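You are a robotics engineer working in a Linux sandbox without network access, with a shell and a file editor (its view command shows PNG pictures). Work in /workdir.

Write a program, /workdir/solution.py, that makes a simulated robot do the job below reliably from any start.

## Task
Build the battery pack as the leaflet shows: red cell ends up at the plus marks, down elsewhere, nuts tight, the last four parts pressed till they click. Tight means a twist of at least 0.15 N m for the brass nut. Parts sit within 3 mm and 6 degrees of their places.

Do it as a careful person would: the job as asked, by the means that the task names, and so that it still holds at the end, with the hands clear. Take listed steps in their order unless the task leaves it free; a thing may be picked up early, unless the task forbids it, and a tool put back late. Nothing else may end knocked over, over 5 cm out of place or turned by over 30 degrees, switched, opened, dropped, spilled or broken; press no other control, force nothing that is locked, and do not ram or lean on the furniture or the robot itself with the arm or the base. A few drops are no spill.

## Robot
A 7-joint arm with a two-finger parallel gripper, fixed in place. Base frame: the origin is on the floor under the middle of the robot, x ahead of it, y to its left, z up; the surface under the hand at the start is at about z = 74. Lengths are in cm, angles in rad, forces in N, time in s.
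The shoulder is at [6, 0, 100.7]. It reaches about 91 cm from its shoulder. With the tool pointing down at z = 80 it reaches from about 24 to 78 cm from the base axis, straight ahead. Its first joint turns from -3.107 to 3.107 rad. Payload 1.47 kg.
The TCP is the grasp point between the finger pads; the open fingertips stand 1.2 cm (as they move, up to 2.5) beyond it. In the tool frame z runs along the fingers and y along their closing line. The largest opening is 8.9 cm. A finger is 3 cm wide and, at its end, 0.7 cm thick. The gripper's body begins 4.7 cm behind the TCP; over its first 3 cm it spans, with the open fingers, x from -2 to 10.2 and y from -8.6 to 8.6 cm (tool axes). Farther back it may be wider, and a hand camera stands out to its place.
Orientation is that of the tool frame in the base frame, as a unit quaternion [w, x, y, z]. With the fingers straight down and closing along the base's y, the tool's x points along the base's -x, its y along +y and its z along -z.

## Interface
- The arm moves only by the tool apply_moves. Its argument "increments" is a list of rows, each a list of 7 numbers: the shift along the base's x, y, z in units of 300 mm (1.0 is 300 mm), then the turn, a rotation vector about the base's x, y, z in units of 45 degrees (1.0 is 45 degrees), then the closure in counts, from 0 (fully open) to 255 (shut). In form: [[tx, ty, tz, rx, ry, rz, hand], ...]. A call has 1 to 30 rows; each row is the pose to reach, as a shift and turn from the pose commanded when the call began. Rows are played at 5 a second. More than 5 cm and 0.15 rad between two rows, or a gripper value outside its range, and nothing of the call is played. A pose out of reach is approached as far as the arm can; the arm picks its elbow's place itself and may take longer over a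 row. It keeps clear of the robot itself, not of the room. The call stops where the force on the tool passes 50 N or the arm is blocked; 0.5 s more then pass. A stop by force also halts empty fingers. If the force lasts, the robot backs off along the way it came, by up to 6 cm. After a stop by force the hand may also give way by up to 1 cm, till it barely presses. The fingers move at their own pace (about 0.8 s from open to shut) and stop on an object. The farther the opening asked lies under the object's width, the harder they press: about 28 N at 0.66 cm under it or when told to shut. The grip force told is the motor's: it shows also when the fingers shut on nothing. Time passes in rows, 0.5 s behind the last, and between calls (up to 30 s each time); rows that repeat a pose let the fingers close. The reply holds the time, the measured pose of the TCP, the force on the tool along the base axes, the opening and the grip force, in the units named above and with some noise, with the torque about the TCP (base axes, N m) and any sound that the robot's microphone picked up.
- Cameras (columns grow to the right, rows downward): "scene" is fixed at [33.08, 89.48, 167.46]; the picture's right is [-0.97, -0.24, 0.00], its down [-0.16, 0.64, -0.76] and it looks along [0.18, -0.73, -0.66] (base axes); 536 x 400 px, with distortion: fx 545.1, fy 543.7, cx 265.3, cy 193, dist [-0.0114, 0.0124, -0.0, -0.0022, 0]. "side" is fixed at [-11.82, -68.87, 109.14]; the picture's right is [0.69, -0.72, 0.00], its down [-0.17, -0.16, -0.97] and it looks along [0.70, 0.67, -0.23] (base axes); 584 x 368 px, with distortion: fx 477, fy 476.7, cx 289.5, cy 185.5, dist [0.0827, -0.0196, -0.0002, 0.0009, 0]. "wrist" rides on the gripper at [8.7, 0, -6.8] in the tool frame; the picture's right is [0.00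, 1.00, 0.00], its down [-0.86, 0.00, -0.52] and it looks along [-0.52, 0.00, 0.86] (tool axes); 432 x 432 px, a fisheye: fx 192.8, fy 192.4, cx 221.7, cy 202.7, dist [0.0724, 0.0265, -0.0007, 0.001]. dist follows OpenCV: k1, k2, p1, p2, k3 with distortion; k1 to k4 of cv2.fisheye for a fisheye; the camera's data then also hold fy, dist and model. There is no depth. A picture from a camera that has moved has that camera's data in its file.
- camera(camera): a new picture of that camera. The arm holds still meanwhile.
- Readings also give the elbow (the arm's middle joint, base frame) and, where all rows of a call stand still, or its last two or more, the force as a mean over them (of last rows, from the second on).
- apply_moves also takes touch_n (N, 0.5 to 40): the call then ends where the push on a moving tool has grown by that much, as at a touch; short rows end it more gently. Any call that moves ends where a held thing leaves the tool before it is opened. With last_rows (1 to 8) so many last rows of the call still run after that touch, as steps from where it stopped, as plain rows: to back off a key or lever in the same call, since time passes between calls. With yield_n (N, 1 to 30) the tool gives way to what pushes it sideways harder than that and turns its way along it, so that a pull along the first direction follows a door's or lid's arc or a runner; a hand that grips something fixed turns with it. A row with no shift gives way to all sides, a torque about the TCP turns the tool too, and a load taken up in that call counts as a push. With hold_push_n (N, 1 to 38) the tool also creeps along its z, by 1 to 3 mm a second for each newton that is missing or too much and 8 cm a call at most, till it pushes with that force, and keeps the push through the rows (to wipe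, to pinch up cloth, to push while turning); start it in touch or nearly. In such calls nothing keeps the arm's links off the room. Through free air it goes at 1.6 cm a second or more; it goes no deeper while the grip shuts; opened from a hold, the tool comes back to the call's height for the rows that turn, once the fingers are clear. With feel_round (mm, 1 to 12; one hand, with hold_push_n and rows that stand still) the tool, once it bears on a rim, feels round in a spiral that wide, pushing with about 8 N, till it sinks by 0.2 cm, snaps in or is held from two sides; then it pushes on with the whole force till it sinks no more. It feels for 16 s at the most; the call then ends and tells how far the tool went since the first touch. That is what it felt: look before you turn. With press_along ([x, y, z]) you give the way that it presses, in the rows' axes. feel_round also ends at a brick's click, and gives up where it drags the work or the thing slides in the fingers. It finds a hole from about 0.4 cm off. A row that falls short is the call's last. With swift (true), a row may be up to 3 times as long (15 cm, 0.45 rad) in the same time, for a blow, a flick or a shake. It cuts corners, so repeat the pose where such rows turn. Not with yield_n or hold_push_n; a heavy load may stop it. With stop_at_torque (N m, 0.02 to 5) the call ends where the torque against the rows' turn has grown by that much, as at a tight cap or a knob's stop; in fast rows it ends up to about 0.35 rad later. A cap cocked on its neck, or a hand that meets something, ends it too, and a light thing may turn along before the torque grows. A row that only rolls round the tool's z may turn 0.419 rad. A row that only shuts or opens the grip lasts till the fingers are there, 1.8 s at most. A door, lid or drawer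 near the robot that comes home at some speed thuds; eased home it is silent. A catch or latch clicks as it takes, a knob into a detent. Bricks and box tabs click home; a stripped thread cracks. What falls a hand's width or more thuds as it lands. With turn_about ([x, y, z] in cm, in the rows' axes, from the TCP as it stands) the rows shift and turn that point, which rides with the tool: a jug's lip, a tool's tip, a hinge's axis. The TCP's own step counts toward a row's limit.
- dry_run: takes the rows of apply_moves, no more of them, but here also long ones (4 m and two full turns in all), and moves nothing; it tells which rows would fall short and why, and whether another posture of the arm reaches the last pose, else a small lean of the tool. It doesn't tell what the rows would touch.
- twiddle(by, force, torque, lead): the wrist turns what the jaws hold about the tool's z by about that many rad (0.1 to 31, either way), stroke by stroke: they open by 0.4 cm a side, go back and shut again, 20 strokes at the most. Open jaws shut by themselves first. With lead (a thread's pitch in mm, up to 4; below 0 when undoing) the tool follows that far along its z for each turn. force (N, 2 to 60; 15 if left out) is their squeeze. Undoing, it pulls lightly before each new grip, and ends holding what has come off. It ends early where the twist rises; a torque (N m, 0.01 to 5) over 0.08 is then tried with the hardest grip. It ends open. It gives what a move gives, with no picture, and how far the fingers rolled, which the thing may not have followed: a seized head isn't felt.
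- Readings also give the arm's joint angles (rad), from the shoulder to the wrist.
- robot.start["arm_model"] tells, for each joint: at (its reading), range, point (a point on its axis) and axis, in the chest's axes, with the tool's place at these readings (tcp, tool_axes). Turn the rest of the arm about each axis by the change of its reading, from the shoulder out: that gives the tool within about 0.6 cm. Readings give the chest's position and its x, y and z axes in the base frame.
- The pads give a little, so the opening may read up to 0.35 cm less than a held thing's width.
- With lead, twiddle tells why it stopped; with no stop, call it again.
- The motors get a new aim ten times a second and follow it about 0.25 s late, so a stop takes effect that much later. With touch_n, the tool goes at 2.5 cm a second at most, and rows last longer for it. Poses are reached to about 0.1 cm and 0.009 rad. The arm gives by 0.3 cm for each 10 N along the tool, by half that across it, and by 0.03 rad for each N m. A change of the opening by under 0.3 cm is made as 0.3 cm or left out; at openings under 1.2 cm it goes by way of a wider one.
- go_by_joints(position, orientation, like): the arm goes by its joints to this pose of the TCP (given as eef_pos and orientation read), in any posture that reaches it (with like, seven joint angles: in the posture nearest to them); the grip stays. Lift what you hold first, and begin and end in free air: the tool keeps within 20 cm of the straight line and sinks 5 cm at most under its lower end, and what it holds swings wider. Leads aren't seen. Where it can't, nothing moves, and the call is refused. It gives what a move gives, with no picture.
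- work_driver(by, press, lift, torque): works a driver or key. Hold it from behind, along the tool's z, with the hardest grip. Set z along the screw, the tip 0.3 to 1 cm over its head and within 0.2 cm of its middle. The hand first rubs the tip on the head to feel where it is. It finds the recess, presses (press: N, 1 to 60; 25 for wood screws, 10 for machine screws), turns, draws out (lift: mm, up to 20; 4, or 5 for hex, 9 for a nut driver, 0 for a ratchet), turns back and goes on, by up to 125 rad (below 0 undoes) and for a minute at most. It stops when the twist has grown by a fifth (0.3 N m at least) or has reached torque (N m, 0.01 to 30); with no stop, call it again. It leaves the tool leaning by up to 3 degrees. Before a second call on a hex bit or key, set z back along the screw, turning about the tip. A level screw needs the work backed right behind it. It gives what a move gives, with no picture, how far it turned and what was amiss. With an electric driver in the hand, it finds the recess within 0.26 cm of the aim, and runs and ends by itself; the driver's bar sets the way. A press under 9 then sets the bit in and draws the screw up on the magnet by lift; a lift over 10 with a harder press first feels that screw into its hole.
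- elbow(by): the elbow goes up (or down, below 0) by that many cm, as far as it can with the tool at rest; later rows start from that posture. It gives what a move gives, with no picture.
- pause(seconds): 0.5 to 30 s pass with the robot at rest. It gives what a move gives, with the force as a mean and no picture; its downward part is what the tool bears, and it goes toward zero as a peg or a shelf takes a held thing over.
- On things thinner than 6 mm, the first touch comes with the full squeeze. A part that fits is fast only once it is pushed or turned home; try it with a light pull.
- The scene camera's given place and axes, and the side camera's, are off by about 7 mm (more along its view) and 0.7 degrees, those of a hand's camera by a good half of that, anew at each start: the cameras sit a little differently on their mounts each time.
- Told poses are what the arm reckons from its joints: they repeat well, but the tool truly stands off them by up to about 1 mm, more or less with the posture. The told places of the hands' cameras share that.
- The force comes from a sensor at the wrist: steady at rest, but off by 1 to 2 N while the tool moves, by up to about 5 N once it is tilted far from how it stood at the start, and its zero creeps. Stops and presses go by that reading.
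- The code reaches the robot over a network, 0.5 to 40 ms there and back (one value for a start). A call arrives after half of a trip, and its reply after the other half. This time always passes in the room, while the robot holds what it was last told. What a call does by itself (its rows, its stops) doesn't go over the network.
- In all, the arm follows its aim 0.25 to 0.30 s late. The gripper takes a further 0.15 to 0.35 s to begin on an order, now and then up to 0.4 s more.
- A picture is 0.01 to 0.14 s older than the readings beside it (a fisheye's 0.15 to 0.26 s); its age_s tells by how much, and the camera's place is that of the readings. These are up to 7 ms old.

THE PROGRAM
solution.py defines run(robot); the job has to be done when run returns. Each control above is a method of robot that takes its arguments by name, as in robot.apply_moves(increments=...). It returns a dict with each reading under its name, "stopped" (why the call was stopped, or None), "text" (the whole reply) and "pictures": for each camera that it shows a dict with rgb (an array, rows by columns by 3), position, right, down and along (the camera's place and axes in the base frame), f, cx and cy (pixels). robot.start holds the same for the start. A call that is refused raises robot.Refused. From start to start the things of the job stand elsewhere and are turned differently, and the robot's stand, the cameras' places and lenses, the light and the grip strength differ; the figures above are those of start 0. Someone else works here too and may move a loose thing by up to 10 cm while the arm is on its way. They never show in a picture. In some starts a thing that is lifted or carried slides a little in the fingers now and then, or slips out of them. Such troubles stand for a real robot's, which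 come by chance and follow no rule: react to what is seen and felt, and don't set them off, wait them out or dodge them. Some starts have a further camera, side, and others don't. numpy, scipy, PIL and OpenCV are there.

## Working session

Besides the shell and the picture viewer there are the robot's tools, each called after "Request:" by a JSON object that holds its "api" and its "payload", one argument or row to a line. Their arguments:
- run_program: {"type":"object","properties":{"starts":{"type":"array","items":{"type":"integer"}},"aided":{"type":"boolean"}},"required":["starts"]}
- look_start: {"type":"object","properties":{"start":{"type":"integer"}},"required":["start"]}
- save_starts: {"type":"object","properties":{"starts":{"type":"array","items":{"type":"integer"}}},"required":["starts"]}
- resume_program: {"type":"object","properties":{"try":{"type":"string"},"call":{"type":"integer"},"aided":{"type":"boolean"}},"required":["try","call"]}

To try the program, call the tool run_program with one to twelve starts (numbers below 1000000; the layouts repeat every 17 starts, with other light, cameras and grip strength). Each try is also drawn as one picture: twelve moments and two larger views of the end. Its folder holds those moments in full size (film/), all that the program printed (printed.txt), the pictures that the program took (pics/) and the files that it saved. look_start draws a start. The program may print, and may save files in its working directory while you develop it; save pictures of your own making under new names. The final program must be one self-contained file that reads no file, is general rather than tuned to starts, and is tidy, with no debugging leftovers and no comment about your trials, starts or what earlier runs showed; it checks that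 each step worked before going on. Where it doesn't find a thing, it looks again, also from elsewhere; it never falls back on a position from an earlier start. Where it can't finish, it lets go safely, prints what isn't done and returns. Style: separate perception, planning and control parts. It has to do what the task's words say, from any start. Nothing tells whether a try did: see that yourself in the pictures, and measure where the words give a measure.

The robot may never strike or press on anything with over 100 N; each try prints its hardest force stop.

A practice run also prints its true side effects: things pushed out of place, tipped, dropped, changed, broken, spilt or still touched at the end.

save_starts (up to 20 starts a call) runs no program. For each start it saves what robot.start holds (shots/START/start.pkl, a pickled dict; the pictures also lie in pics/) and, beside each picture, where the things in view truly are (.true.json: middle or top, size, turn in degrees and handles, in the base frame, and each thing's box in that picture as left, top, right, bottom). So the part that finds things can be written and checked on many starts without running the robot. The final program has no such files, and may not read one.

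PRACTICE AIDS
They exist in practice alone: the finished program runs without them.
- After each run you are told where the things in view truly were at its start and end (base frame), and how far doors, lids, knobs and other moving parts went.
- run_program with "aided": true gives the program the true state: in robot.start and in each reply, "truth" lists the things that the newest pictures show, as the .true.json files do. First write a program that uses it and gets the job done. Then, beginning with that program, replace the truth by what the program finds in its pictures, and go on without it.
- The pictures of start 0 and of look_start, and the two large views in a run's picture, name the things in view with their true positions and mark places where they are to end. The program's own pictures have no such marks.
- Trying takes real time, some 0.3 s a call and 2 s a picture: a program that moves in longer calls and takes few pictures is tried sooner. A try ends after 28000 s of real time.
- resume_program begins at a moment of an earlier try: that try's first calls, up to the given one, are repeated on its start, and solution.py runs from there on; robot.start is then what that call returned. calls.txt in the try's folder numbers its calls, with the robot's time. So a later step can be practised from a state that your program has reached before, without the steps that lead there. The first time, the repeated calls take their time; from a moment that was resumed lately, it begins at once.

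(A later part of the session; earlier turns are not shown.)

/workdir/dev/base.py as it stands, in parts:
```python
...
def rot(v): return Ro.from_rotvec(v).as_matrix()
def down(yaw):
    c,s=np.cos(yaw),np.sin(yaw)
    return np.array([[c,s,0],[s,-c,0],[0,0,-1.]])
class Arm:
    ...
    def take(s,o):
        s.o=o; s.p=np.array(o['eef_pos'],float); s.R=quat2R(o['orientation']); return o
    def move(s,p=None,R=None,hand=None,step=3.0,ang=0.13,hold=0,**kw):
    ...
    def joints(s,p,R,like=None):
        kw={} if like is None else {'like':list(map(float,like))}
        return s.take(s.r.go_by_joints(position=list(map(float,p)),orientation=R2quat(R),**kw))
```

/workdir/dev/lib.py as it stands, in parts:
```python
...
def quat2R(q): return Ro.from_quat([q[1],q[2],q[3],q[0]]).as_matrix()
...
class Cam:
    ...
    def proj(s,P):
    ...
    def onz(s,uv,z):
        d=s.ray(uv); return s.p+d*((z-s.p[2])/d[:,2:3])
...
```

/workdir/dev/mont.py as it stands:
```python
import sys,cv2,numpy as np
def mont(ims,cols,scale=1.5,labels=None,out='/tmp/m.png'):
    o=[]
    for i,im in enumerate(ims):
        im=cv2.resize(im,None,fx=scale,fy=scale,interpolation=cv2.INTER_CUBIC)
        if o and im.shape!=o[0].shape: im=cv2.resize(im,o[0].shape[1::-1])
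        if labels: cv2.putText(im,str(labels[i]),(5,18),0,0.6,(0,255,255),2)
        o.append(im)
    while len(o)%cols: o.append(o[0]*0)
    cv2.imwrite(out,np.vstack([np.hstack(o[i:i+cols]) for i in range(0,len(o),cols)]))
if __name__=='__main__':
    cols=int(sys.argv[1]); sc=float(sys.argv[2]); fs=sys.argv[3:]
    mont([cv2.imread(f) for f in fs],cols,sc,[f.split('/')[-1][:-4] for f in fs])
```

Request:
{"api": "run_program", "payload": {
  "starts": [0],
  "aided": true
}}

```text
start 0: the program ran to its end; ended at 72 s after 63 calls; force stops 2, the hardest at 138 N; side effects: pack stock tipped; picture: runs/003_start0/film.png
truly, at the start (base frame, cm): battery cell middle [45.0, 12.5, 77.2], turned 169.0 degrees; battery cell middle [61.7, 12.3, 77.8], turned 90.0 degrees; battery cell middle [72.6, 8.0, 77.2], turned 136.0 degrees; battery cell middle [61.7, 16.7, 77.8], turned 90.0 degrees; battery cell middle [70.5, 16.7, 77.8], turned 90.0 degrees; battery cell middle [80.8, 14.2, 77.2], turned -18.0 degrees; battery cell middle [74.9, 16.7, 77.8], turned 90.0 degrees; battery cell middle [57.3, 12.3, 77.8], turned 90.0 degrees; battery cell middle [70.5, 12.3, 77.8], turned 90.0 degrees; battery cell middle [55.6, 23.7, 77.2], turned -17.0 degrees; contact plate middle [48.2, -31.1, 74.8], turned 111.0 degrees; brass nut middle [82.6, 7.7, 74.7], turned -63.0 degrees; brass nut middle [80.5, -2.8, 74.7], turned 158.0 degrees; circuit board middle [86.9, -32.0, 75.9], turned 121.0 degrees; pack case middle [45.9, -4.3, 77.0], turned -174.0 degrees; blade fuse middle [49.8, 11.7, 74.4], turned -70.0 degrees
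truly, at the end (base frame, cm): battery cell middle [45.0, 12.5, 77.2], turned 169.0 degrees; battery cell middle [64.2, 8.9, 77.5], turned 67.0 degrees; battery cell middle [69.5, -0.2, 77.3], turned 155.0 degrees; battery cell middle [65.8, 10.0, 81.5], turned 46.0 degrees; battery cell middle [70.6, 2.7, 81.4], turned 67.0 degrees; battery cell middle [79.8, 13.2, 74.9], turned -42.0 degrees; battery cell middle [73.0, -1.0, 81.4], turned 67.0 degrees; battery cell middle [61.8, 12.6, 77.5], turned 64.0 degrees; battery cell middle [69.0, 1.6, 77.5], turned 67.0 degrees; battery cell middle [55.6, 23.7, 77.2], turned -17.0 degrees; contact plate middle [48.2, -31.1, 74.8], turned 111.0 degrees; brass nut middle [82.6, 7.7, 74.7], turned -63.0 degrees; brass nut middle [80.5, -2.8, 74.7], turned 158.0 degrees; circuit board middle [86.9, -32.0, 75.9], turned 121.0 degrees; pack case middle [45.9, -4.3, 77.0], turned -174.0 degrees; blade fuse middle [49.8, 11.7, 74.4], turned -70.0 degrees
[92.39, 19.08, 88.64] None
[91.76, 8.77, 88.17] None
[91.1, -1.76, 88.33] None
[90.48, -12.24, 88.4] None
[86.05, -12.0, 80.43] None
[86.77, -1.53, 80.43] None
[87.3, 8.84, 80.5] None
[87.88, 19.45, 80.47] None
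[83.45, 14.45, 79.09] stopped in row 3: the force on the tool passed its limit at 50 N (the readings are from after the stop); the commanded pose is now the measured one
[82.64, 1.63, 81.97] stopped in row 7: the force on the tool passed its limit at 138 N (the readings are from after the stop); the commanded pose is now the measured one
[61.89, -6.53, 91.15] None
[54.38, -6.57, 90.3] None
[64.89, -2.78, 92.55] None
[67.96, -10.67, 93.89] None
[62.29, -6.16, 100.57] None
[60.42, -14.33, 99.1] None
[62.88, -4.86, 91.14] None
[59.73, -9.99, 94.22] None
[69.03, -5.53, 91.72] None
[60.48, 1.24, 99.09] None
```

```bash
cd /workdir/dev; python3 -c "
from lib import *
from mont import mont
L=pickle.load(open('../runs/003_start0/log.pkl','rb'))
B0=np.array([89.6,24.5,74.]);u=np.array([87.1,-17.3,74])-B0;v=np.array([14.8,-0.8,26.4])
ims=[]
F=[(0.75,f) for f in [.125,.375,.625,.875]]+[(0.45,f) for f in [.875,.625,.375,.125]]
for (fv,fu),l in zip(F,L):
    c=Cam(l[2]); g=np.linspace(-1,1,480)
    P=B0+(fu+g[None,:,None]*.14)*u+(fv-g[:,None,None]*.19)*v
    m=c.proj(P).astype(np.float32)
    ims.append(cv2.remap(c.rgb[...,::-1],m[...,0],m[...,1],cv2.INTER_CUBIC))
mont(ims[:4]+ims[4:][::-1],4,1)
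"
```

```text
(no output)
```

View /tmp/m.png

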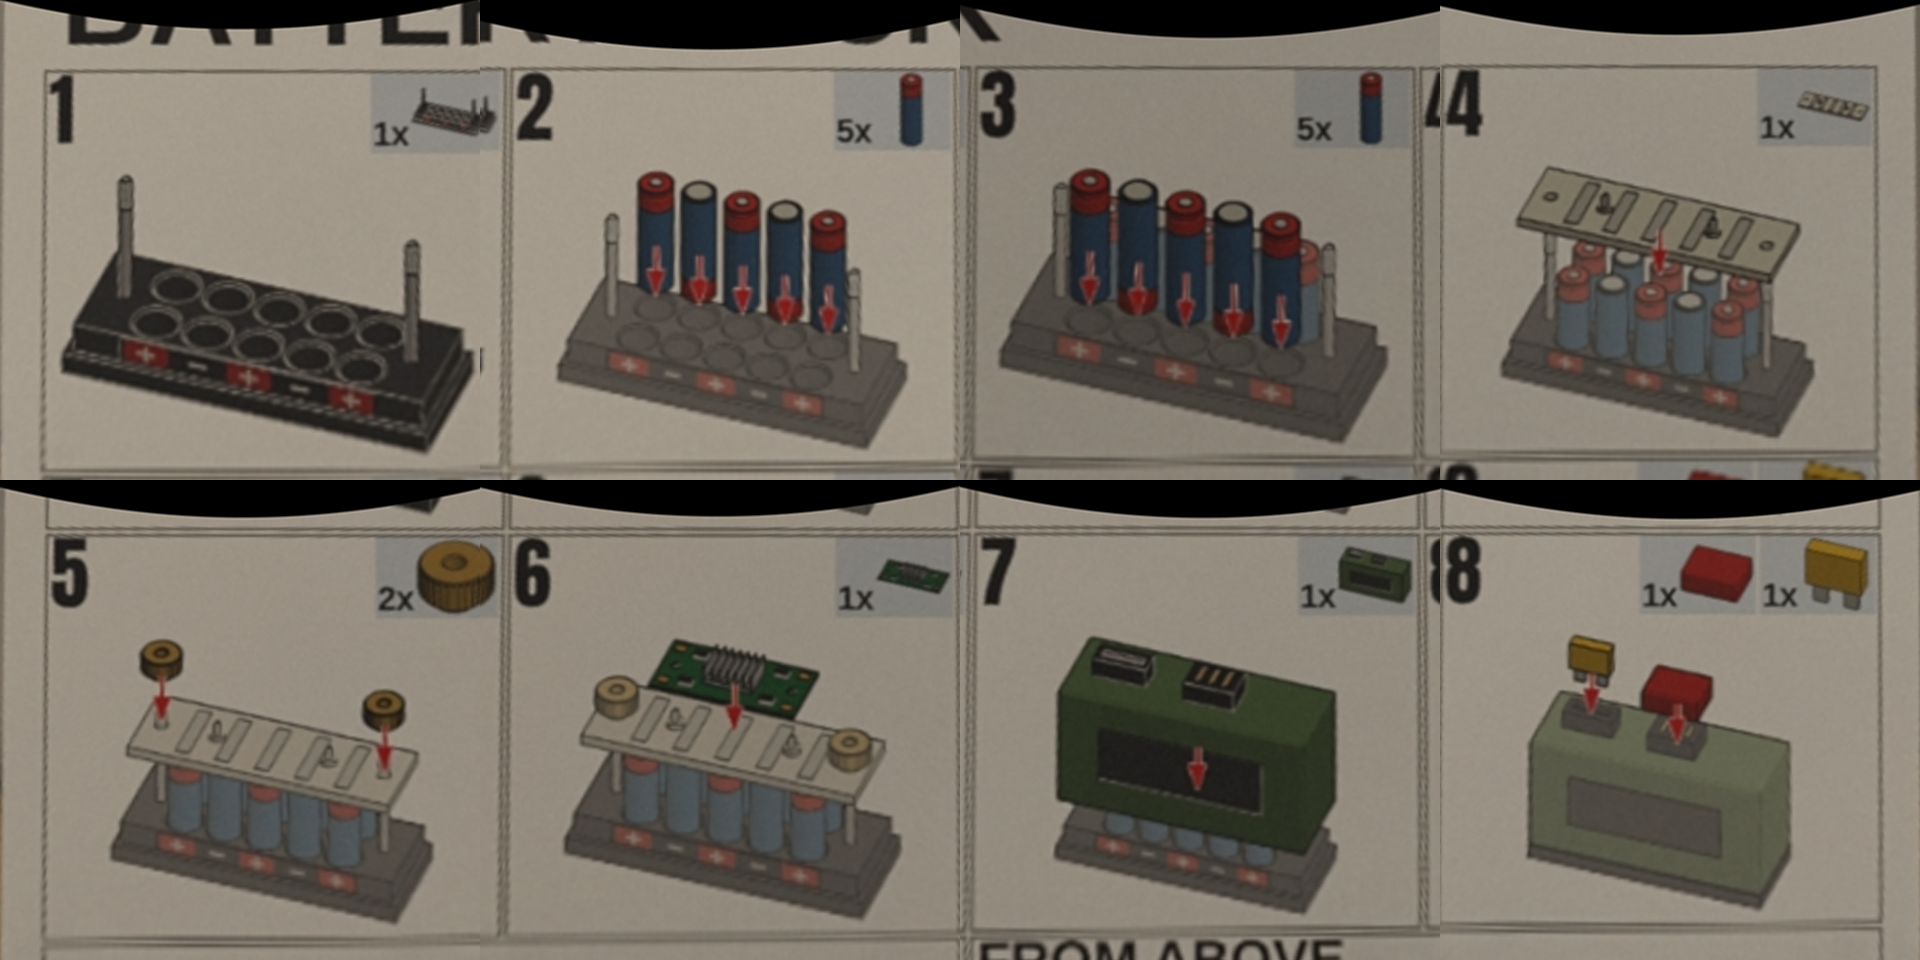

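```bash
cd /workdir/dev; python3 -c "
from lib import *
from mont import mont
L=[l for l in pickle.load(open('../runs/003_start0/log.pkl','rb')) if l[0]=='cal']
mont([l[2]['rgb'][:330,:,::-1] for l in L[:9]],3,1.5)
"
```

```text
(no output)
```

View /tmp/m.png

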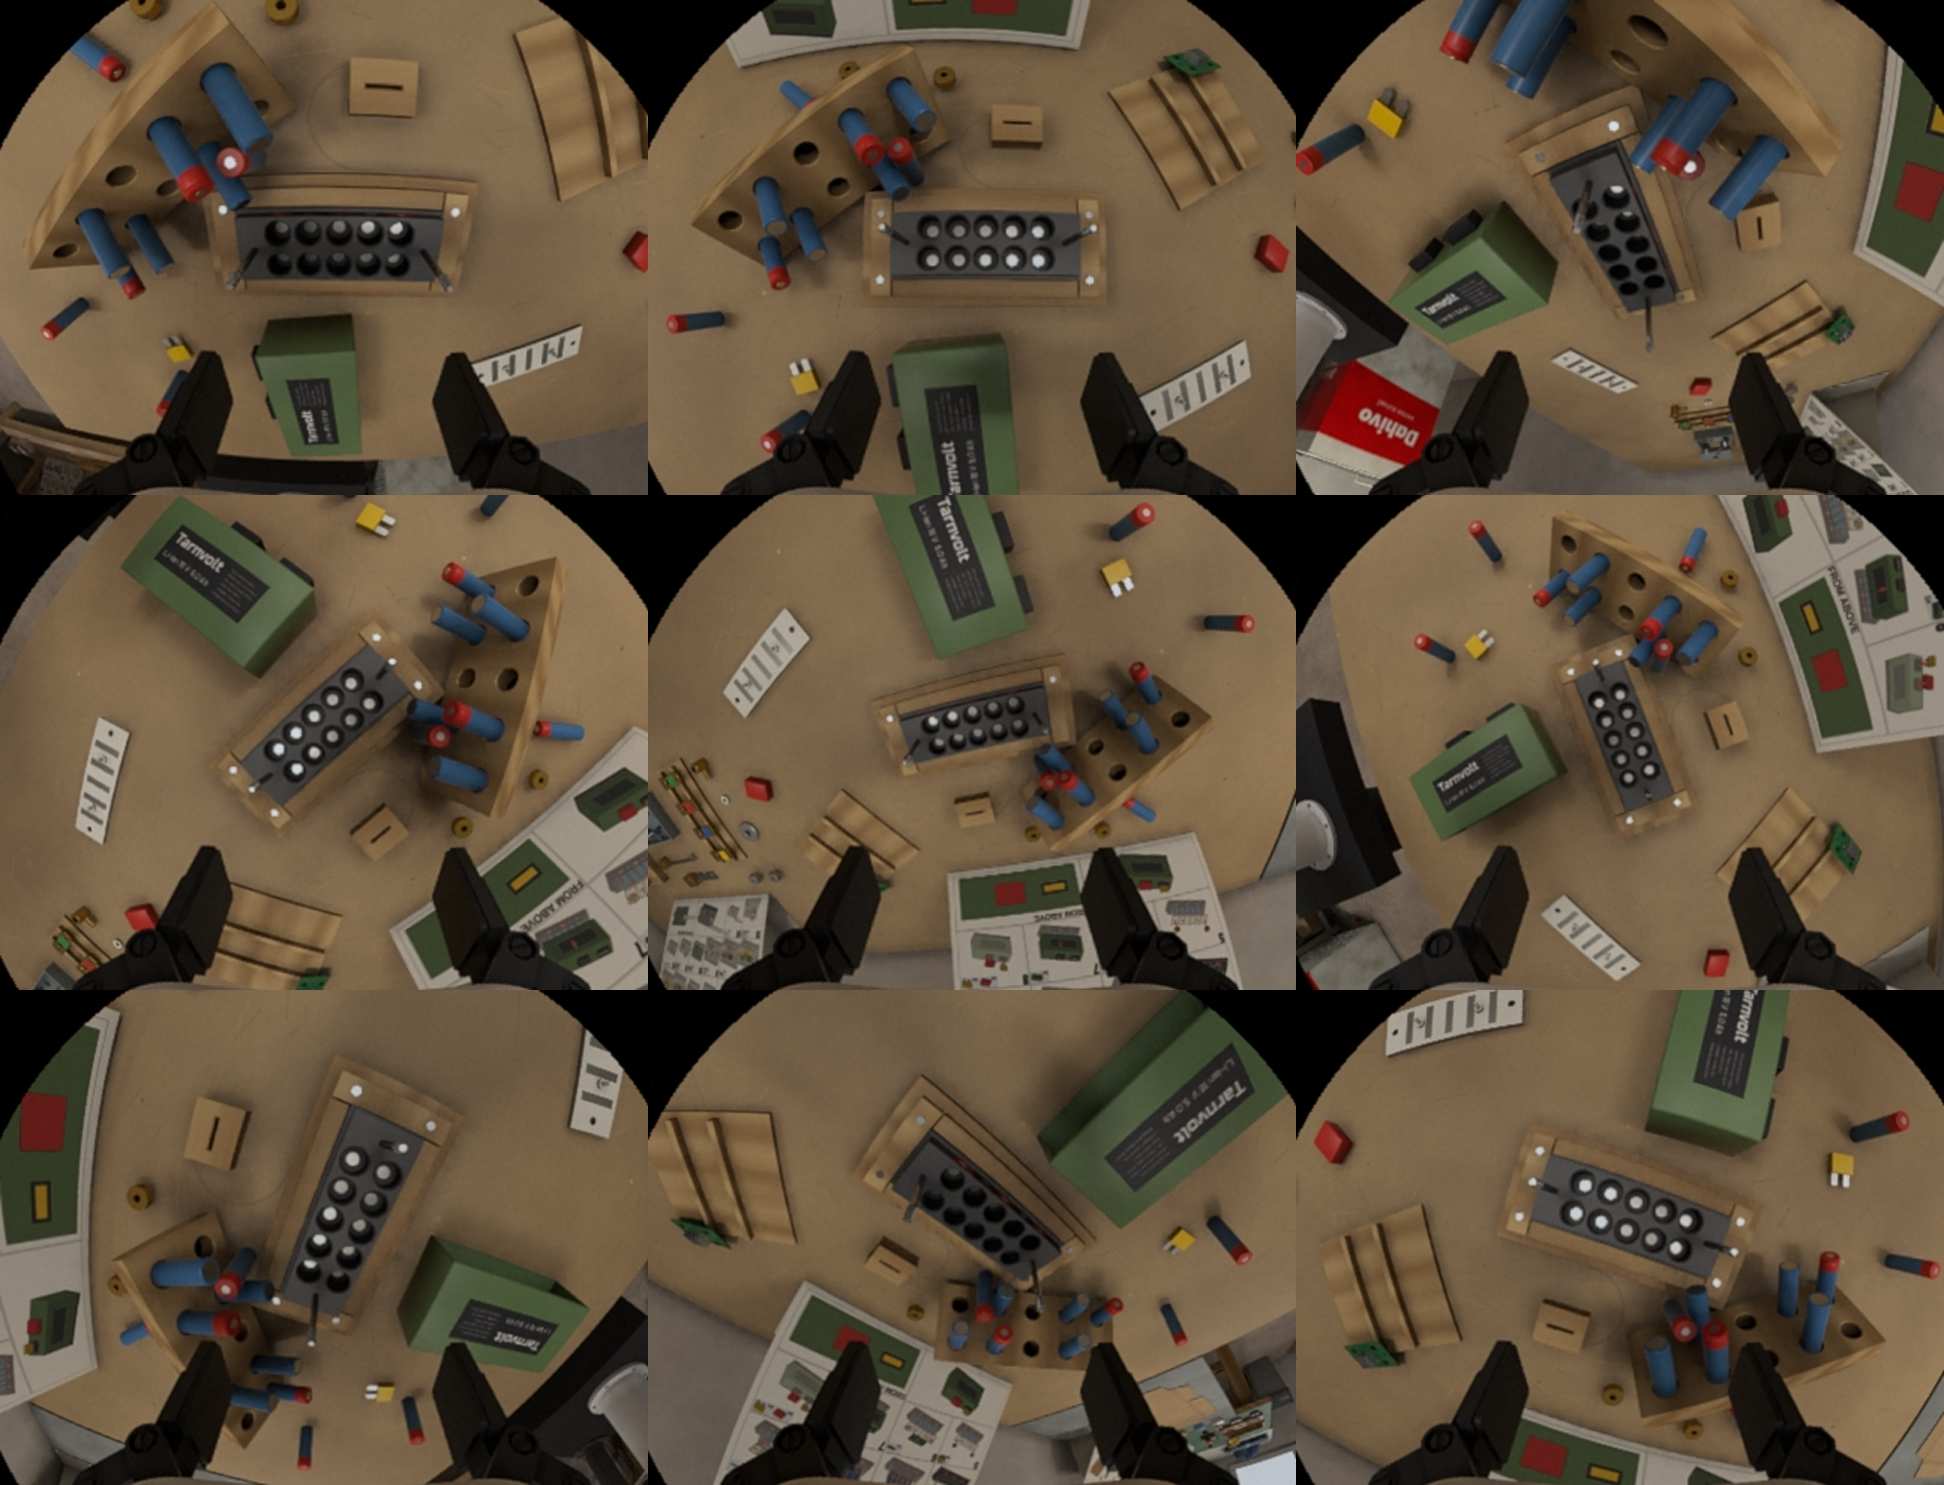

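```bash
cd /workdir
cd dev; python3 -c "
from lib import *
for s,pts in {8:[(1032-670,292),(894-670,386),(1120-670,292),(1200-670,425),(1020-670,218)],16:[(340,765-500),(339,833-500),(310,735-500),(372,697-500),(252,820-500)]}.items():
    c=Cam(pickle.load(open(f'../shots/{s}/start.pkl','rb'))['pictures']['scene'])
    print(s,c.onz(np.array(pts)*.8,76.))
"
```

```text
8 [[ 58.308  12.354  76.   ]
 [ 36.594  -2.099  76.   ]
 [ 70.945   9.299  76.   ]
 [ 70.307 -16.684  76.   ]
 [ 62.07   33.415  76.   ]]
16 [[ 64.173  -9.024  76.   ]
 [ 52.085   4.113  76.   ]
 [ 75.105 -11.051  76.   ]
 [ 73.635 -29.965  76.   ]
 [ 66.499  13.505  76.   ]]
```

```bash
cd /workdir; cat > dev/e3.py <<'EOF'
def run(robot):
    a=Arm(robot); log=[]
    T={}
    for t in robot.start['truth']: T.setdefault(t['name'],[]).append(np.array(t['centre']))
    s8=T['pack case'][0][2]>78
    def snap(tag):
        a.take(robot.pause(seconds=0.5))
        o=robot.camera(camera='wrist'); log.append((tag,a.o,o['pictures']['wrist'])); return o
    a.move(a.p*[1,1,0]+[0,0,108])
    a.joints([50,0,108],down(0),like=[0,0,0,1.5,0,1.5,0])
    H=np.array([58.3,12.3,76]) if s8 else np.array([64.2,-9,76])
    cap=np.array([36.6,-2.1,75]) if s8 else np.array([52.1,4.1,75])
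    cur=[0.]
    def view(tag,C,yaw,tilt,z):
        R=down(yaw)@rot([0,tilt,0]); look=R@np.array([-.35,0,.93]); off=R@np.array([8.6,0,-6.75])
        d=(z+off[2]-C[2])/-look[2]; p=C-look*d-off
        a.move([*a.p[:2],max(a.p[2],93)])
        if abs(yaw-cur[0])>2.5: a.move([*p[:2],max(93,z)],down((yaw+cur[0])/2))
        a.move([*p[:2],max(93,z)],R); o=a.move(p,R); cur[0]=yaw
        if o['stopped']: print(tag,o['stopped'])
        snap(tag)
    for yaw,tilt,z in [(0,0,89),(0,.5,89),(1.2,-0.3,89),(2.4,0.3,92),(2.7,0,100),(1.2,0.4,100),(-1.2,0,89),(-2.4,-.3,92),(-2.6,.4,89),(-1.2,0.4,100)]:
        view('cal',H,yaw,tilt,z)
    if s8:
        for yaw,tilt in [(-1.5,.5),(-1.5,0),(0,0),(0,-.4),(1.5,0),(2.5,-.3),(2.5,.4)]: view('case',T['pack case'][0]+[0,0,3],yaw,tilt,89)
        for yaw,tilt in [(2.5,.4),(1.5,0),(0,0),(-1.5,-.3)]: view('cap',cap,yaw,tilt,80)
        for yaw,tilt in [(-2.5,.4),(-1.5,0),(-1.5,-.4),(1.5,.3),(2.5,0)]: view('board',T['circuit board'][0],yaw,tilt,86)
    else:
        for yaw,tilt in [(-2.9,.4),(-2.9,-.3),(1.5,0),(1.5,.4),(2.3,-.3)]: view('plate',T['contact plate'][0],yaw,tilt,83)
        for yaw,tilt in [(2.3,.4),(2,-.3),(-1.2,0),(-1.2,-.3),(-2.8,-.3)]: view('fuse',T['blade fuse'][0],yaw,tilt,80)
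        for yaw,tilt in [(-2.8,.4),(-2.8,0),(-1.2,0),(1.2,0)]: view('nut',T['brass nut'][0],yaw,tilt,88)
        for yaw,tilt in [(1.2,0),(0,-.3),(0,.4),(-1.5,0),(-2.8,-.3)]: view('case',T['pack case'][0],yaw,tilt,88)
        for yaw,tilt in [(-2.5,.3),(-1.5,0),(0,.4),(1.5,0)]: view('rack',np.array([66.5,13.5,77]),yaw,tilt,88)
    for h in [50,100,150,200,255]:
        o=a.move(hand=h); snap('hand')
    pickle.dump(log,open('log.pkl','wb'))
EOF
cat dev/base.py dev/e3.py > solution.py
```

```text
(no output)
```

Request:
{"api": "run_program", "payload": {
  "starts": [8,16],
  "aided": true
}}

```text
start 8: the program ran to its end; ended at 168 s after 148 calls; force stops 0; side effects: none; picture: runs/004_start8/film.png
truly, at the start (base frame, cm): battery cell middle [45.1, 36.2, 77.2], turned -128.0 degrees; battery cell middle [56.7, 32.3, 77.8], turned 90.0 degrees; battery cell middle [61.1, 32.3, 77.8], turned 90.0 degrees; battery cell middle [56.7, 36.7, 77.8], turned 90.0 degrees; battery cell middle [73.1, 43.0, 77.2], turned -19.0 degrees; battery cell middle [67.5, 22.9, 77.2], turned -159.0 degrees; battery cell middle [69.9, 36.7, 77.8], turned 90.0 degrees; battery cell middle [42.3, 28.8, 77.2], turned -137.0 degrees; battery cell middle [65.5, 32.3, 77.8], turned 90.0 degrees; battery cell middle [61.1, 36.7, 77.8], turned 90.0 degrees; contact plate middle [65.3, 7.9, 75.7], turned -90.0 degrees; brass nut middle [72.1, 25.9, 74.7], turned -16.0 degrees; brass nut middle [76.7, 19.1, 74.7], turned 139.0 degrees; circuit board middle [72.8, -1.7, 75.0], turned -93.0 degrees; pack case middle [52.7, -14.2, 79.0], turned -93.0 degrees; blade fuse middle [50.9, 6.3, 74.8], turned -66.0 degrees
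truly, at the end (base frame, cm): battery cell middle [45.1, 36.2, 77.2], turned -128.0 degrees; battery cell middle [56.7, 32.3, 77.8], turned 90.0 degrees; battery cell middle [61.1, 32.3, 77.8], turned 90.0 degrees; battery cell middle [56.7, 36.7, 77.8], turned 90.0 degrees; battery cell middle [73.1, 43.0, 77.2], turned -19.0 degrees; battery cell middle [67.5, 22.9, 77.2], turned -159.0 degrees; battery cell middle [69.9, 36.7, 77.8], turned 90.0 degrees; battery cell middle [42.3, 28.8, 77.2], turned -137.0 degrees; battery cell middle [65.5, 32.3, 77.8], turned 90.0 degrees; battery cell middle [61.1, 36.7, 77.8], turned 90.0 degrees; contact plate middle [65.3, 7.9, 75.7], turned -90.0 degrees; brass nut middle [72.1, 25.9, 74.7], turned -16.0 degrees; brass nut middle [76.7, 19.1, 74.7], turned 139.0 degrees; circuit board middle [72.8, -1.7, 75.0], turned -93.0 degrees; pack case middle [52.7, -14.2, 79.0], turned -93.0 degrees; blade fuse middle [50.9, 6.3, 74.8], turned -66.0 degrees

start 16: the program ran to its end; ended at 217 s after 184 calls; force stops 0; side effects: none; picture: runs/004_start16/film.png
truly, at the start (base frame, cm): battery cell middle [36.2, 3.8, 77.2], turned 73.0 degrees; battery cell middle [61.7, 12.3, 77.8], turned 90.0 degrees; battery cell middle [65.6, 8.7, 77.2], turned 124.0 degrees; battery cell middle [61.7, 16.7, 77.8], turned 90.0 degrees; battery cell middle [70.5, 16.7, 77.8], turned 90.0 degrees; battery cell middle [71.9, 6.3, 77.2], turned -144.0 degrees; battery cell middle [74.9, 16.7, 77.8], turned 90.0 degrees; battery cell middle [45.9, 12.5, 77.2], turned -115.0 degrees; battery cell middle [70.5, 12.3, 77.8], turned 90.0 degrees; battery cell middle [63.6, 28.0, 77.2], turned -95.0 degrees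; contact plate middle [49.3, -25.6, 74.8], turned -99.0 degrees; brass nut middle [69.4, -1.3, 74.7], turned 151.0 degrees; brass nut middle [75.8, -2.7, 74.7], turned -84.0 degrees; circuit board middle [68.7, -36.3, 75.8], turned 73.0 degrees; pack case middle [59.7, -38.5, 77.0], turned 91.0 degrees; blade fuse middle [45.2, -11.5, 74.4], turned 113.0 degrees
truly, at the end (base frame, cm): battery cell middle [36.2, 3.8, 77.2], turned 73.0 degrees; battery cell middle [61.7, 12.3, 77.8], turned 90.0 degrees; battery cell middle [65.6, 8.7, 77.2], turned 124.0 degrees; battery cell middle [61.7, 16.7, 77.8], turned 90.0 degrees; battery cell middle [70.5, 16.7, 77.8], turned 90.0 degrees; battery cell middle [71.9, 6.3, 77.2], turned -144.0 degrees; battery cell middle [74.9, 16.7, 77.8], turned 90.0 degrees; battery cell middle [45.9, 12.5, 77.2], turned -115.0 degrees; battery cell middle [70.5, 12.3, 77.8], turned 90.0 degrees; battery cell middle [63.6, 28.0, 77.2], turned -95.0 degrees; contact plate middle [49.3, -25.6, 74.8], turned -99.0 degrees; brass nut middle [69.4, -1.3, 74.7], turned 151.0 degrees; brass nut middle [75.8, -2.7, 74.7], turned -84.0 degrees; circuit board middle [68.7, -36.3, 75.8], turned 73.0 degrees; pack case middle [59.7, -38.5, 77.0], turned 91.0 degrees; blade fuse middle [45.2, -11.5, 74.4], turned 113.0 degrees
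```

```bash
ls /workdir/runs
```

```text
002_start0
003_start0
004_start16
004_start8
```

```bash
cd /workdir/dev; python3 -c "
from lib import *
from mont import mont
A=pickle.load(open('../runs/004_start8/log.pkl','rb'));B=pickle.load(open('../runs/004_start16/log.pkl','rb'))
ims=[];lab=[]
def crop(l,h): return cv2.resize(l[2]['rgb'][168-h:168+h,222-h:222+h,::-1],(330,330),interpolation=cv2.INTER_CUBIC)
for n,L,sel in [('A',A,[(10,60),(13,60),(15,60),(17,50),(20,50),(21,55),(23,55),(25,55)]),('B',B,[(10,95),(11,95),(14,95),(15,40),(16,40),(18,40),(20,35),(21,35),(25,100),(28,100)])]:
    for i,h in sel: ims.append(crop(L[i],h)); lab.append(n+str(i)+L[i][0])
mont(ims,6,1,lab)
"
```

```text
(no output)
```

View /tmp/m.png

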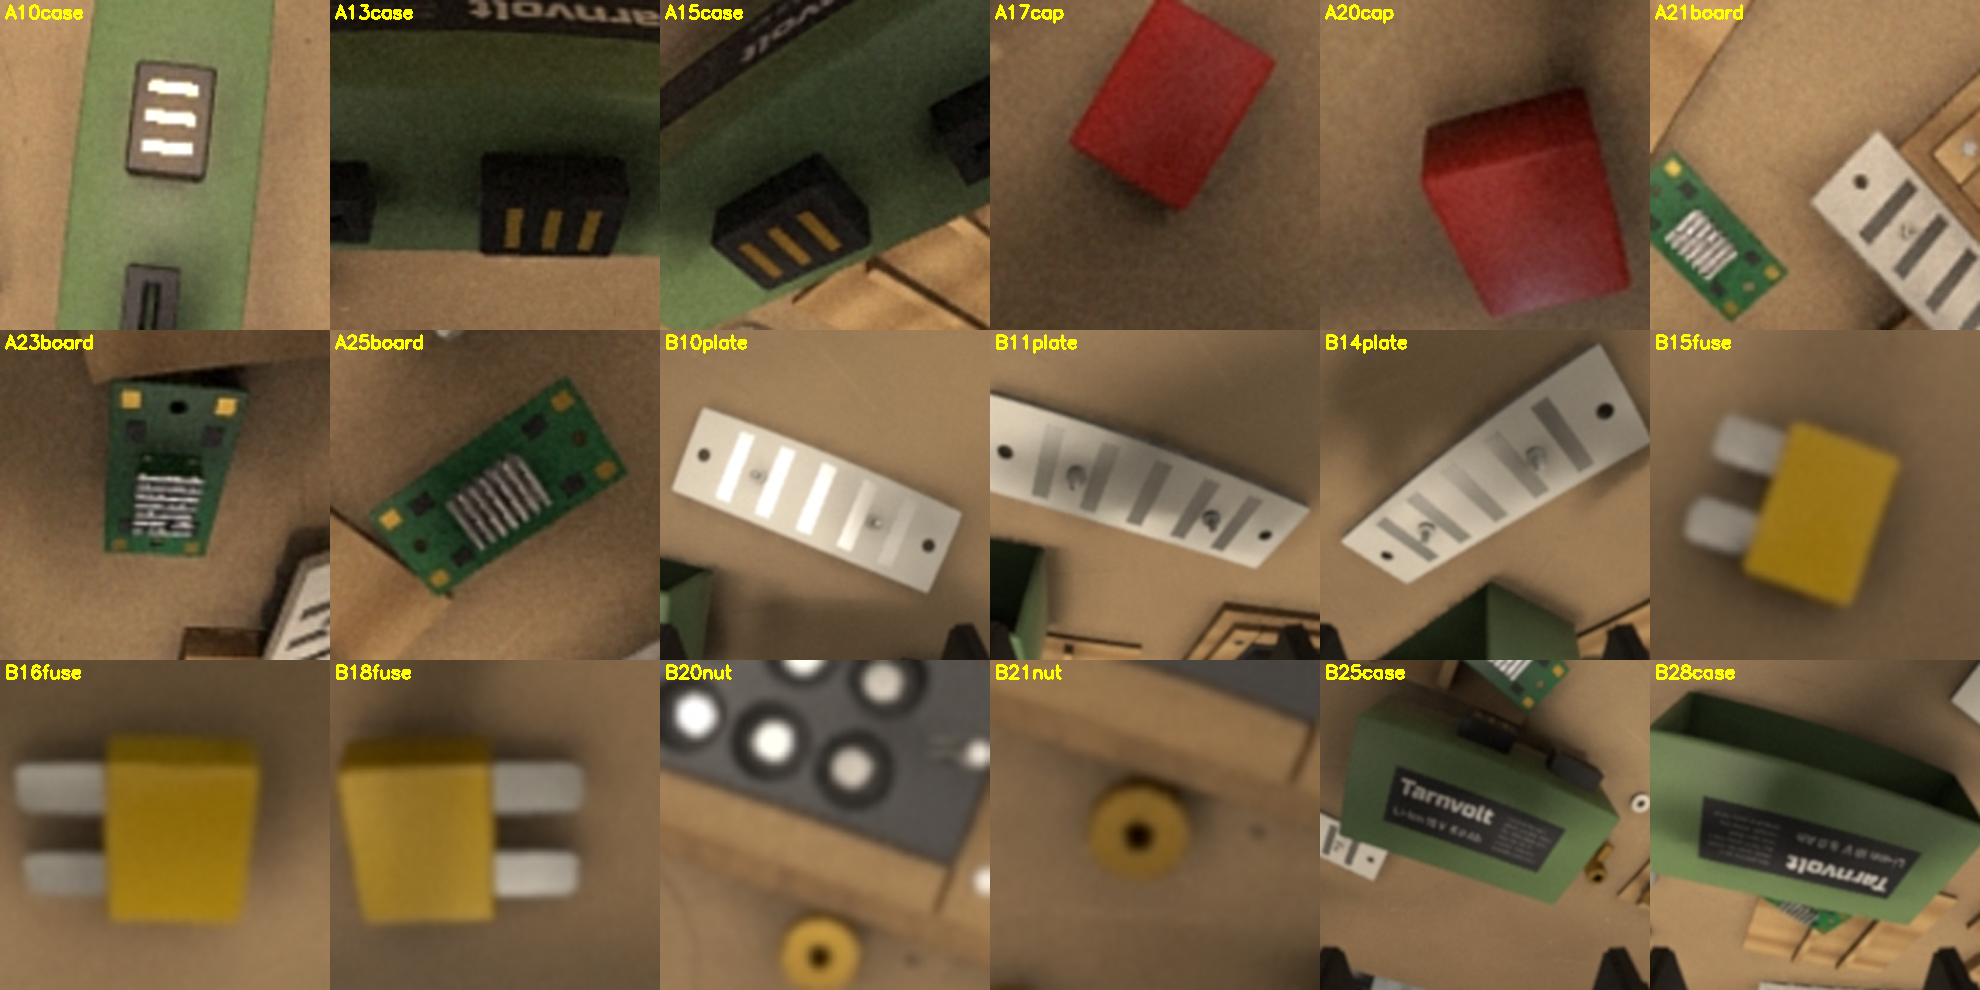

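```bash
mkdir -p /workdir/src; cd /workdir; cat > src/00_head.py <<'EOF'
"""Builds the battery pack of the leaflet: cells, contact plate, nuts, circuit board, case, cap and fuse.

The file has five parts: geometry, the shapes of the kit, perception, planning and control.
Lengths are in cm, angles in rad, forces in N; poses are 4 x 4 matrices in the robot's base frame.
"""
import itertools
from dataclasses import dataclass, field

import cv2
import numpy as np
from scipy.spatial.transform import Rotation

# ======================================================================================================
# Geometry
# ======================================================================================================

X, Y, Z = np.eye(3)


def vec(*values):
    return np.array(values, float)


def unit(v):
    return v / (np.linalg.norm(v, axis=-1, keepdims=True) + 1e-12)


def wrap(angle):
    return (angle + np.pi) % (2 * np.pi) - np.pi


def rot(rotvec):
    return Rotation.from_rotvec(rotvec).as_matrix()


def rotvec_of(matrix):
    return Rotation.from_matrix(matrix).as_rotvec()


def pose(position=(0, 0, 0), rotation=None):
    T = np.eye(4)
    T[:3, 3] = position
    if rotation is not None:
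        T[:3, :3] = rotation
    return T


def turn(rotvec):
    return pose(rotation=rot(rotvec))


def inv(T):
    return pose(-T[:3, :3].T @ T[:3, 3], T[:3, :3].T)


def apply(T, points):
    return np.asarray(points, float) @ T[:3, :3].T + T[:3, 3]


def moved(T, shift=(0, 0, 0), rotvec=(0, 0, 0)):
    """T shifted along, and turned in place about, the base's axes."""
    return pose(T[:3, 3] + shift, rot(rotvec) @ T[:3, :3])


def difference(T, start):
    """Shift and rotation vector that take `start` to T."""
    return np.r_[T[:3, 3] - start[:3, 3], rotvec_of(T[:3, :3] @ start[:3, :3].T)]


def swing(a, b):
    """Rotation vector of the shortest turn from direction a to direction b."""
    axis = np.cross(a, b)
    return unit(axis) * np.arctan2(np.linalg.norm(axis), a @ b)


def angle_between(a, b):
    return float(np.arctan2(np.linalg.norm(np.cross(a, b)), a @ b))


def heading(v):
    return float(np.arctan2(v[1], v[0]))


def spaced(low, high, step):
    return np.linspace(low, high, max(2, int(np.ceil((high - low) / step)) + 1))


class Box:
    """A block along its owner's axes. `look` names its colour; without one it is not searched for."""

    def __init__(self, x, y, z, look=None):
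        spans = [(-s / 2, s / 2) if np.isscalar(s) else sorted(s) for s in (x, y, z)]
        self.low, self.high = np.array(spans, float).T
        self.look = look

    def outline(self, eye, step):
        """Points of the outline seen from `eye`, with the directions along it and out of it."""
        facing = [eye < self.low, eye > self.high]
        ends = [self.low, self.high]
        rows = [np.zeros((0, 9))]
        for k, a, b in itertools.product(range(3), (0, 1), (0, 1)):
            i, j = (k + 1) % 3, (k + 2) % 3
            length = self.high[k] - self.low[k]
            count = int(length / step)
            if facing[a][i] != facing[b][j] and count:
                edge = np.zeros((count, 9))
                edge[:, k] = self.low[k] + length * (np.arange(count) + 1) / (count + 1)
                edge[:, [i, j, 3 + k, 6 + i, 6 + j]] = ends[a][i], ends[b][j], 1, 2 * a - 1, 2 * b - 1
                rows.append(edge)
        return np.vstack(rows)

    def hides(self, eye, points):
        way = points - eye
        way[np.abs(way) < 1e-9] = 1e-9
        margin = np.minimum(0.01, (self.high - self.low) / 2)
        a, b = (self.low + margin - eye) / way, (self.high - margin - eye) / way
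        enter, leave = np.minimum(a, b).max(1), np.maximum(a, b).min(1)
        return (enter < leave) & (enter < 1) & (leave > 0)

    def distance(self, points):
        beyond = np.maximum(self.low - points, points - self.high)
        return np.linalg.norm(np.maximum(beyond, 0), axis=-1) + np.minimum(beyond.max(-1), 0)

    def surface(self, step):
        grid = np.stack(np.meshgrid(*[spaced(a, b, step) for a, b in zip(self.low, self.high)]), -1).reshape(-1, 3)
        return grid[self.distance(grid) > -1e-6]


class Rod:
    """A cylinder along its owner's z; with no length it is a disc that is seen from the `side` only."""

    def __init__(self, diameter, z, look=None, at=(0, 0), side=1):
        self.radius, self.at, self.look, self.side = diameter / 2, vec(*at), look, side
        self.z = (z, z) if np.isscalar(z) else sorted(z)

    def outline(self, eye, step):
        count = max(10, int(2 * np.pi * self.radius / step))
        angles = np.arange(count) * 2 * np.pi / count
        radial = np.c_[np.cos(angles), np.sin(angles), np.zeros(count)]
        axis = vec(*self.at, 0)
        rim = axis + self.radius * radial
        if self.z[0] == self.z[1]:
            disc = np.c_[rim + self.z[0] * Z, np.cross(Z, radial), radial]
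            return disc[unit(eye - disc[:, :3])[:, 2] * self.side > 0.3]
        wall_seen = ((eye - rim) * radial).sum(1) > 0
        rows = []
        for z, sign in zip(self.z, (-1, 1)):
            edge = np.c_[rim + z * Z, np.cross(Z, radial), radial + sign * Z]
            rows.append(edge[wall_seen != ((eye[2] - z) * sign > 0)])
        away = np.linalg.norm(eye[:2] - self.at)
        if away > self.radius:
            heights = spaced(*self.z, step / unit(vec(away, eye[2] - np.mean(self.z)))[0])[1:-1]
            for sign in (-1, 1):
                out = rot(Z * (heading(eye - axis) + sign * np.arccos(self.radius / away)))[:, 0]
                line = np.tile(np.r_[axis + self.radius * out, Z, out], (len(heights), 1))
                line[:, 2] = heights
                rows.append(line)
        return np.vstack(rows)

    def hides(self, eye, points):
        if self.z[0] == self.z[1]:
            return np.zeros(len(points), bool)
        way = points - eye
        way[np.abs(way) < 1e-9] = 1e-9
        off = eye[:2] - self.at
        square, along = (way[:, :2] ** 2).sum(1), way[:, :2] @ off
        root = np.sqrt(np.maximum(along ** 2 - square * (off @ off - (self.radius - 0.01) ** 2), 0))
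        a, b = (self.z[0] + 0.01 - eye[2]) / way[:, 2], (self.z[1] - 0.01 - eye[2]) / way[:, 2]
        enter = np.maximum((-along - root) / square, np.minimum(a, b))
        leave = np.minimum((-along + root) / square, np.maximum(a, b))
        return (enter < leave) & (enter < 1) & (leave > 0)

    def distance(self, points):
        across = np.linalg.norm(points[..., :2] - self.at, axis=-1) - self.radius
        along = np.maximum(self.z[0] - points[..., 2], points[..., 2] - self.z[1])
        return np.hypot(np.maximum(across, 0), np.maximum(along, 0)) + np.minimum(np.maximum(across, along), 0)

    def surface(self, step):
        angles = spaced(0, 2 * np.pi, min(0.8, step / self.radius))[:-1]
        ring = self.at + self.radius * np.c_[np.cos(angles), np.sin(angles)]
        rings = [np.c_[ring, np.full(len(ring), z)] for z in spaced(*self.z, step)]
        return np.vstack(rings + [[[*self.at, z] for z in self.z]])


class Shape:
    """A rigid thing made of boxes and rods."""

    def __init__(self, *solids):
        self.solids = solids
        self.points = np.vstack([s.surface(0.7) for s in solids])
        self.middle = (self.points.min(0) + self.points.max(0)) / 2
        self.radius = np.linalg.norm(self.points - self.middle, axis=1).max()

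    def hides(self, eye, points):
        return np.any([s.hides(eye, points) for s in self.solids], axis=0)

    def distance(self, points):
        return np.min([s.distance(points) for s in self.solids], axis=0)

    def outline(self, eye, step):
        """The unhidden outline rows of all coloured solids, and the index of the solid of each row."""
        parts = [(i, s.outline(eye, step)) for i, s in enumerate(self.solids) if s.look]
        rows = np.vstack([r for _, r in parts])
        owner = np.concatenate([np.full(len(r), i) for i, r in parts])
        free = ~self.hides(eye, rows[:, :3])
        return rows[free], owner[free]
EOF
cat > src/20_vision.py <<'EOF'


# ======================================================================================================
# Perception: pictures, and fitting shapes to their edges
# ======================================================================================================

BENCH_TINT = vec(1.24, 1.0, 0.72)


def likeness(look, rgb):
    """How much colours look like the named one; it falls across the outline of a thing of that colour."""
    r, g, b = np.moveaxis(np.log(np.maximum(rgb, 0) + 12), -1, 0)
    if look == "red":
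        return np.minimum(r - g, 0.9)
    if look == "blue":
        return b - r
    if look == "green":
        return g - 0.7 * r - 0.3 * b
    if look == "yellow":
        return np.minimum(1.5 * g - 0.5 * r - b, 1.0)
    if look == "white":
        return b - 0.75 * r
    if look == "grey":
        return 0.7 * b - r
    return (r + g + b) / (-3 if look == "dark" else 3)


class Mount:
    """What is known of one camera: its true pose relative to the told one, and its colour balance."""

    def __init__(self):
        self.offset = np.eye(4)
        self.gain = np.ones(3)


class View:
    """One picture with its camera. A picture of the hand camera also knows the hand's pose and opening."""

    def __init__(self, picture, mount, tool=None, opening=None):
        axes = np.array([picture["right"], picture["down"], picture["along"]], float).T
        self.told = pose(picture["position"], rot(rotvec_of(axes)))
        self.mount, self.tool, self.opening = mount, tool, opening
        self.focal = vec(picture["f"], picture.get("fy", picture["f"]))
        self.centre = vec(picture["cx"], picture["cy"])
        self.dist = np.array(picture.get("dist", np.zeros(5)), float)
        self.fisheye = picture.get("model") == "fisheye"
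        self.image = cv2.GaussianBlur(np.asarray(picture["rgb"], np.float32), (0, 0), 0.6)

    @property
    def pose(self):
        return self.told @ self.mount.offset

    @property
    def eye(self):
        return self.pose[:3, 3]

    def project(self, points):
        x, y, z = np.moveaxis(apply(inv(self.pose), points), -1, 0)
        k = self.dist
        if self.fisheye:
            radius = np.hypot(x, y) + 1e-12
            angle = np.arctan2(radius, z)
            scale = angle * np.polyval([*k[3::-1], 1], angle ** 2) / radius
            u, v = x * scale, y * scale
        else:
            x, y = np.clip([x, y] / np.maximum(z, 1e-3), -1.2, 1.2)
            square = x * x + y * y
            scale = np.polyval([k[4], k[1], k[0], 1], square)
            u = x * scale + 2 * k[2] * x * y + k[3] * (square + 2 * x * x)
            v = y * scale + k[2] * (square + 2 * y * y) + 2 * k[3] * x * y
        return np.stack([u, v], -1) * self.focal + self.centre

    def in_frame(self, pixels, border=4):
        size = vec(*self.image.shape[1::-1])
        inside = ((pixels > border) & (pixels < size - 1 - border)).all(-1)
        if self.fisheye:
            inside &= np.linalg.norm((pixels - self.centre) / self.focal, axis=-1) < 1.15
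        return inside

    def colours(self, pixels):
        grid = pixels.astype(np.float32)
        found = cv2.remap(self.image, grid[..., 0], grid[..., 1], cv2.INTER_CUBIC, borderMode=cv2.BORDER_REPLICATE)
        return found * self.mount.gain.astype(np.float32)

    def sees(self, points, others=(), with_hand=True):
        """Which points are in the frame and hidden neither by the hand nor by the (shape, pose) pairs."""
        seen = self.in_frame(self.project(points))
        if with_hand and self.tool is not None:
            others = [*others, (hand_screen(self.opening), self.tool)]
        eye = self.eye
        rays = unit(points - eye)
        for shape, T in others:
            if (np.linalg.norm(np.cross(apply(T, shape.middle) - eye, rays), axis=1) < shape.radius).any():
                back = inv(T)
                seen &= ~shape.hides(apply(back, eye), apply(back, points))
        return seen


@dataclass
class Edges:
    """Outline points of a shape in one view, matched to the picture."""
    points: np.ndarray     # in the base frame
    slopes: np.ndarray     # pixels outward for each cm that a point moves
    misses: np.ndarray     # pixels outward from a point to the edge in the picture
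    weights: np.ndarray    # 0 where no edge was found
    owners: np.ndarray     # index of the solid


def match_edges(view, shape, T, reach, others=(), with_hand=True):
    """Search the picture across the shape's outline, up to `reach` pixels to each side."""
    eye = apply(inv(T), view.eye)
    rows, owners = shape.outline(eye, 2.5 * np.linalg.norm(eye - shape.middle) / view.focal[0])
    points = apply(T, rows[:, :3])
    seen = view.sees(points, others, with_hand)
    points, rows, owners = points[seen], rows[seen], owners[seen]
    if not len(points):
        return Edges(points, points, np.zeros(0), np.zeros(0), owners)
    pixels = view.project(points)
    jacobian = np.stack([view.project(points + 0.01 * axis) - pixels for axis in (X, Y, Z)], -1) / 0.01
    along, out = (np.einsum("nij,nj->ni", jacobian, rows[:, k:k + 3] @ T[:3, :3].T) for k in (3, 6))
    normals = unit(np.c_[-along[:, 1], along[:, 0]])
    normals *= np.where((normals * out).sum(1) < 0, -1, 1)[:, None]

    offsets = np.arange(-np.ceil(reach) - 2, np.ceil(reach) + 2.1, 0.5)
    strips = view.colours(pixels[:, None] + offsets[:, None] * normals[:, None])
    like = np.zeros(strips.shape[:2])
    for i in np.unique(owners):
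        like[owners == i] = likeness(shape.solids[i].look, strips[owners == i])
    change = np.linalg.norm(strips[:, 2:] - strips[:, :-2], axis=-1)
    before, here, after = change[:, 2:-4], change[:, 3:-3], change[:, 4:-2]
    drop = like[:, :-8] - like[:, 8:]
    strength = np.clip(drop / 0.25, 0, 1) * here / (here + 3) * ((here >= before) & (here > after))
    best = np.argmax(strength * np.exp(-0.7 * (offsets[4:-4] / reach) ** 2), axis=1)
    pick = np.arange(len(best)), best
    fine = 0.25 * (after[pick] - before[pick]) / np.maximum(2 * here[pick] - before[pick] - after[pick], 1e-6)
    weights = np.where(strength[pick] > 0.15, strength[pick], 0)
    misses = np.where(weights > 0, offsets[4:-4][best] + fine, 0)
    return Edges(points, np.einsum("ni,nij->nj", normals, jacobian), misses, weights, owners)


def robust(edges, reach):
    return edges.weights / (1 + (edges.misses / (0.35 * reach)) ** 2) ** 2


def levers(edges, origin):
    """Pixels outward for each cm of shift and each rad of turn about the origin."""
    return np.c_[edges.slopes, np.cross(edges.points - origin, edges.slopes)]


@dataclass
class Fit:
    pose: np.ndarray
    score: float           # share of the visible outline that lies on an edge of the right colour
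    count: int             # number of visible outline points


def fit_shape(views, shape, guess, slack, reaches=(8, 6, 4, 3, 2, 2), others=(), axes=np.eye(3)):
    """Move a shape from the guessed pose till its outline lies on the edges in all views.

    `slack` is how far the guess may be off along and about each of the `axes`.
    """
    frame = np.kron(np.eye(2), axes)
    stiffness = frame @ np.diag(4 / np.maximum(slack, 1e-5) ** 2) @ frame.T
    T = guess
    for reach in reaches:
        normal, pull = stiffness.copy(), stiffness @ difference(guess, T)
        for view in views:
            edges = match_edges(view, shape, T, reach, others)
            rows, weights = levers(edges, T[:3, 3]), robust(edges, reach) * min(1, (3 / reach) ** 2)
            normal += rows.T * weights @ rows
            pull += rows.T @ (weights * edges.misses)
        step = np.linalg.solve(normal, pull)
        T = moved(T, step[:3], step[3:])
    return rate_shape(views, shape, T, others)


def rate_shape(views, shape, T, others=()):
    matches = [match_edges(view, shape, T, 2, others) for view in views]
    hits = np.concatenate([(e.weights > 0) * np.exp(-(e.misses / 1.3) ** 4) for e in matches])
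    return Fit(T, float(hits.sum() / (len(hits) + 2)), len(hits))
EOF
cd dev; python3 -c "
from lib import *
from mont import mont
B=pickle.load(open('../runs/004_start16/log.pkl','rb'));A=pickle.load(open('../runs/004_start8/log.pkl','rb'))
M=[]
for l in A+B:
    c=Cam(l[2]);R=quat2R(l[1]['orientation']); M.append(np.r_[R.T@(c.p-l[1]['eef_pos']),Ro.from_matrix(R.T@c.R).as_rotvec()])
print(np.mean(M,0).round(5).tolist(),np.std(M,0).round(5).tolist())
mont([l[2]['rgb'][200:350,40:410,::-1]*1 for l in [B[0]]+B[-5:]],2,2.7,[l[1]['gripper_width'] for l in [B[0]]+B[-5:]])
im=cv2.imread('/tmp/m.png'); cv2.imwrite('/tmp/m.png',(255*(im/255)**.55).astype(np.uint8))
"
```

```text
[8.62583, 0.04297, -6.74669, -0.426, -0.42598, 1.52827] [0.01545, 0.01747, 0.01652, 0.00119, 0.00131, 0.0009]
```

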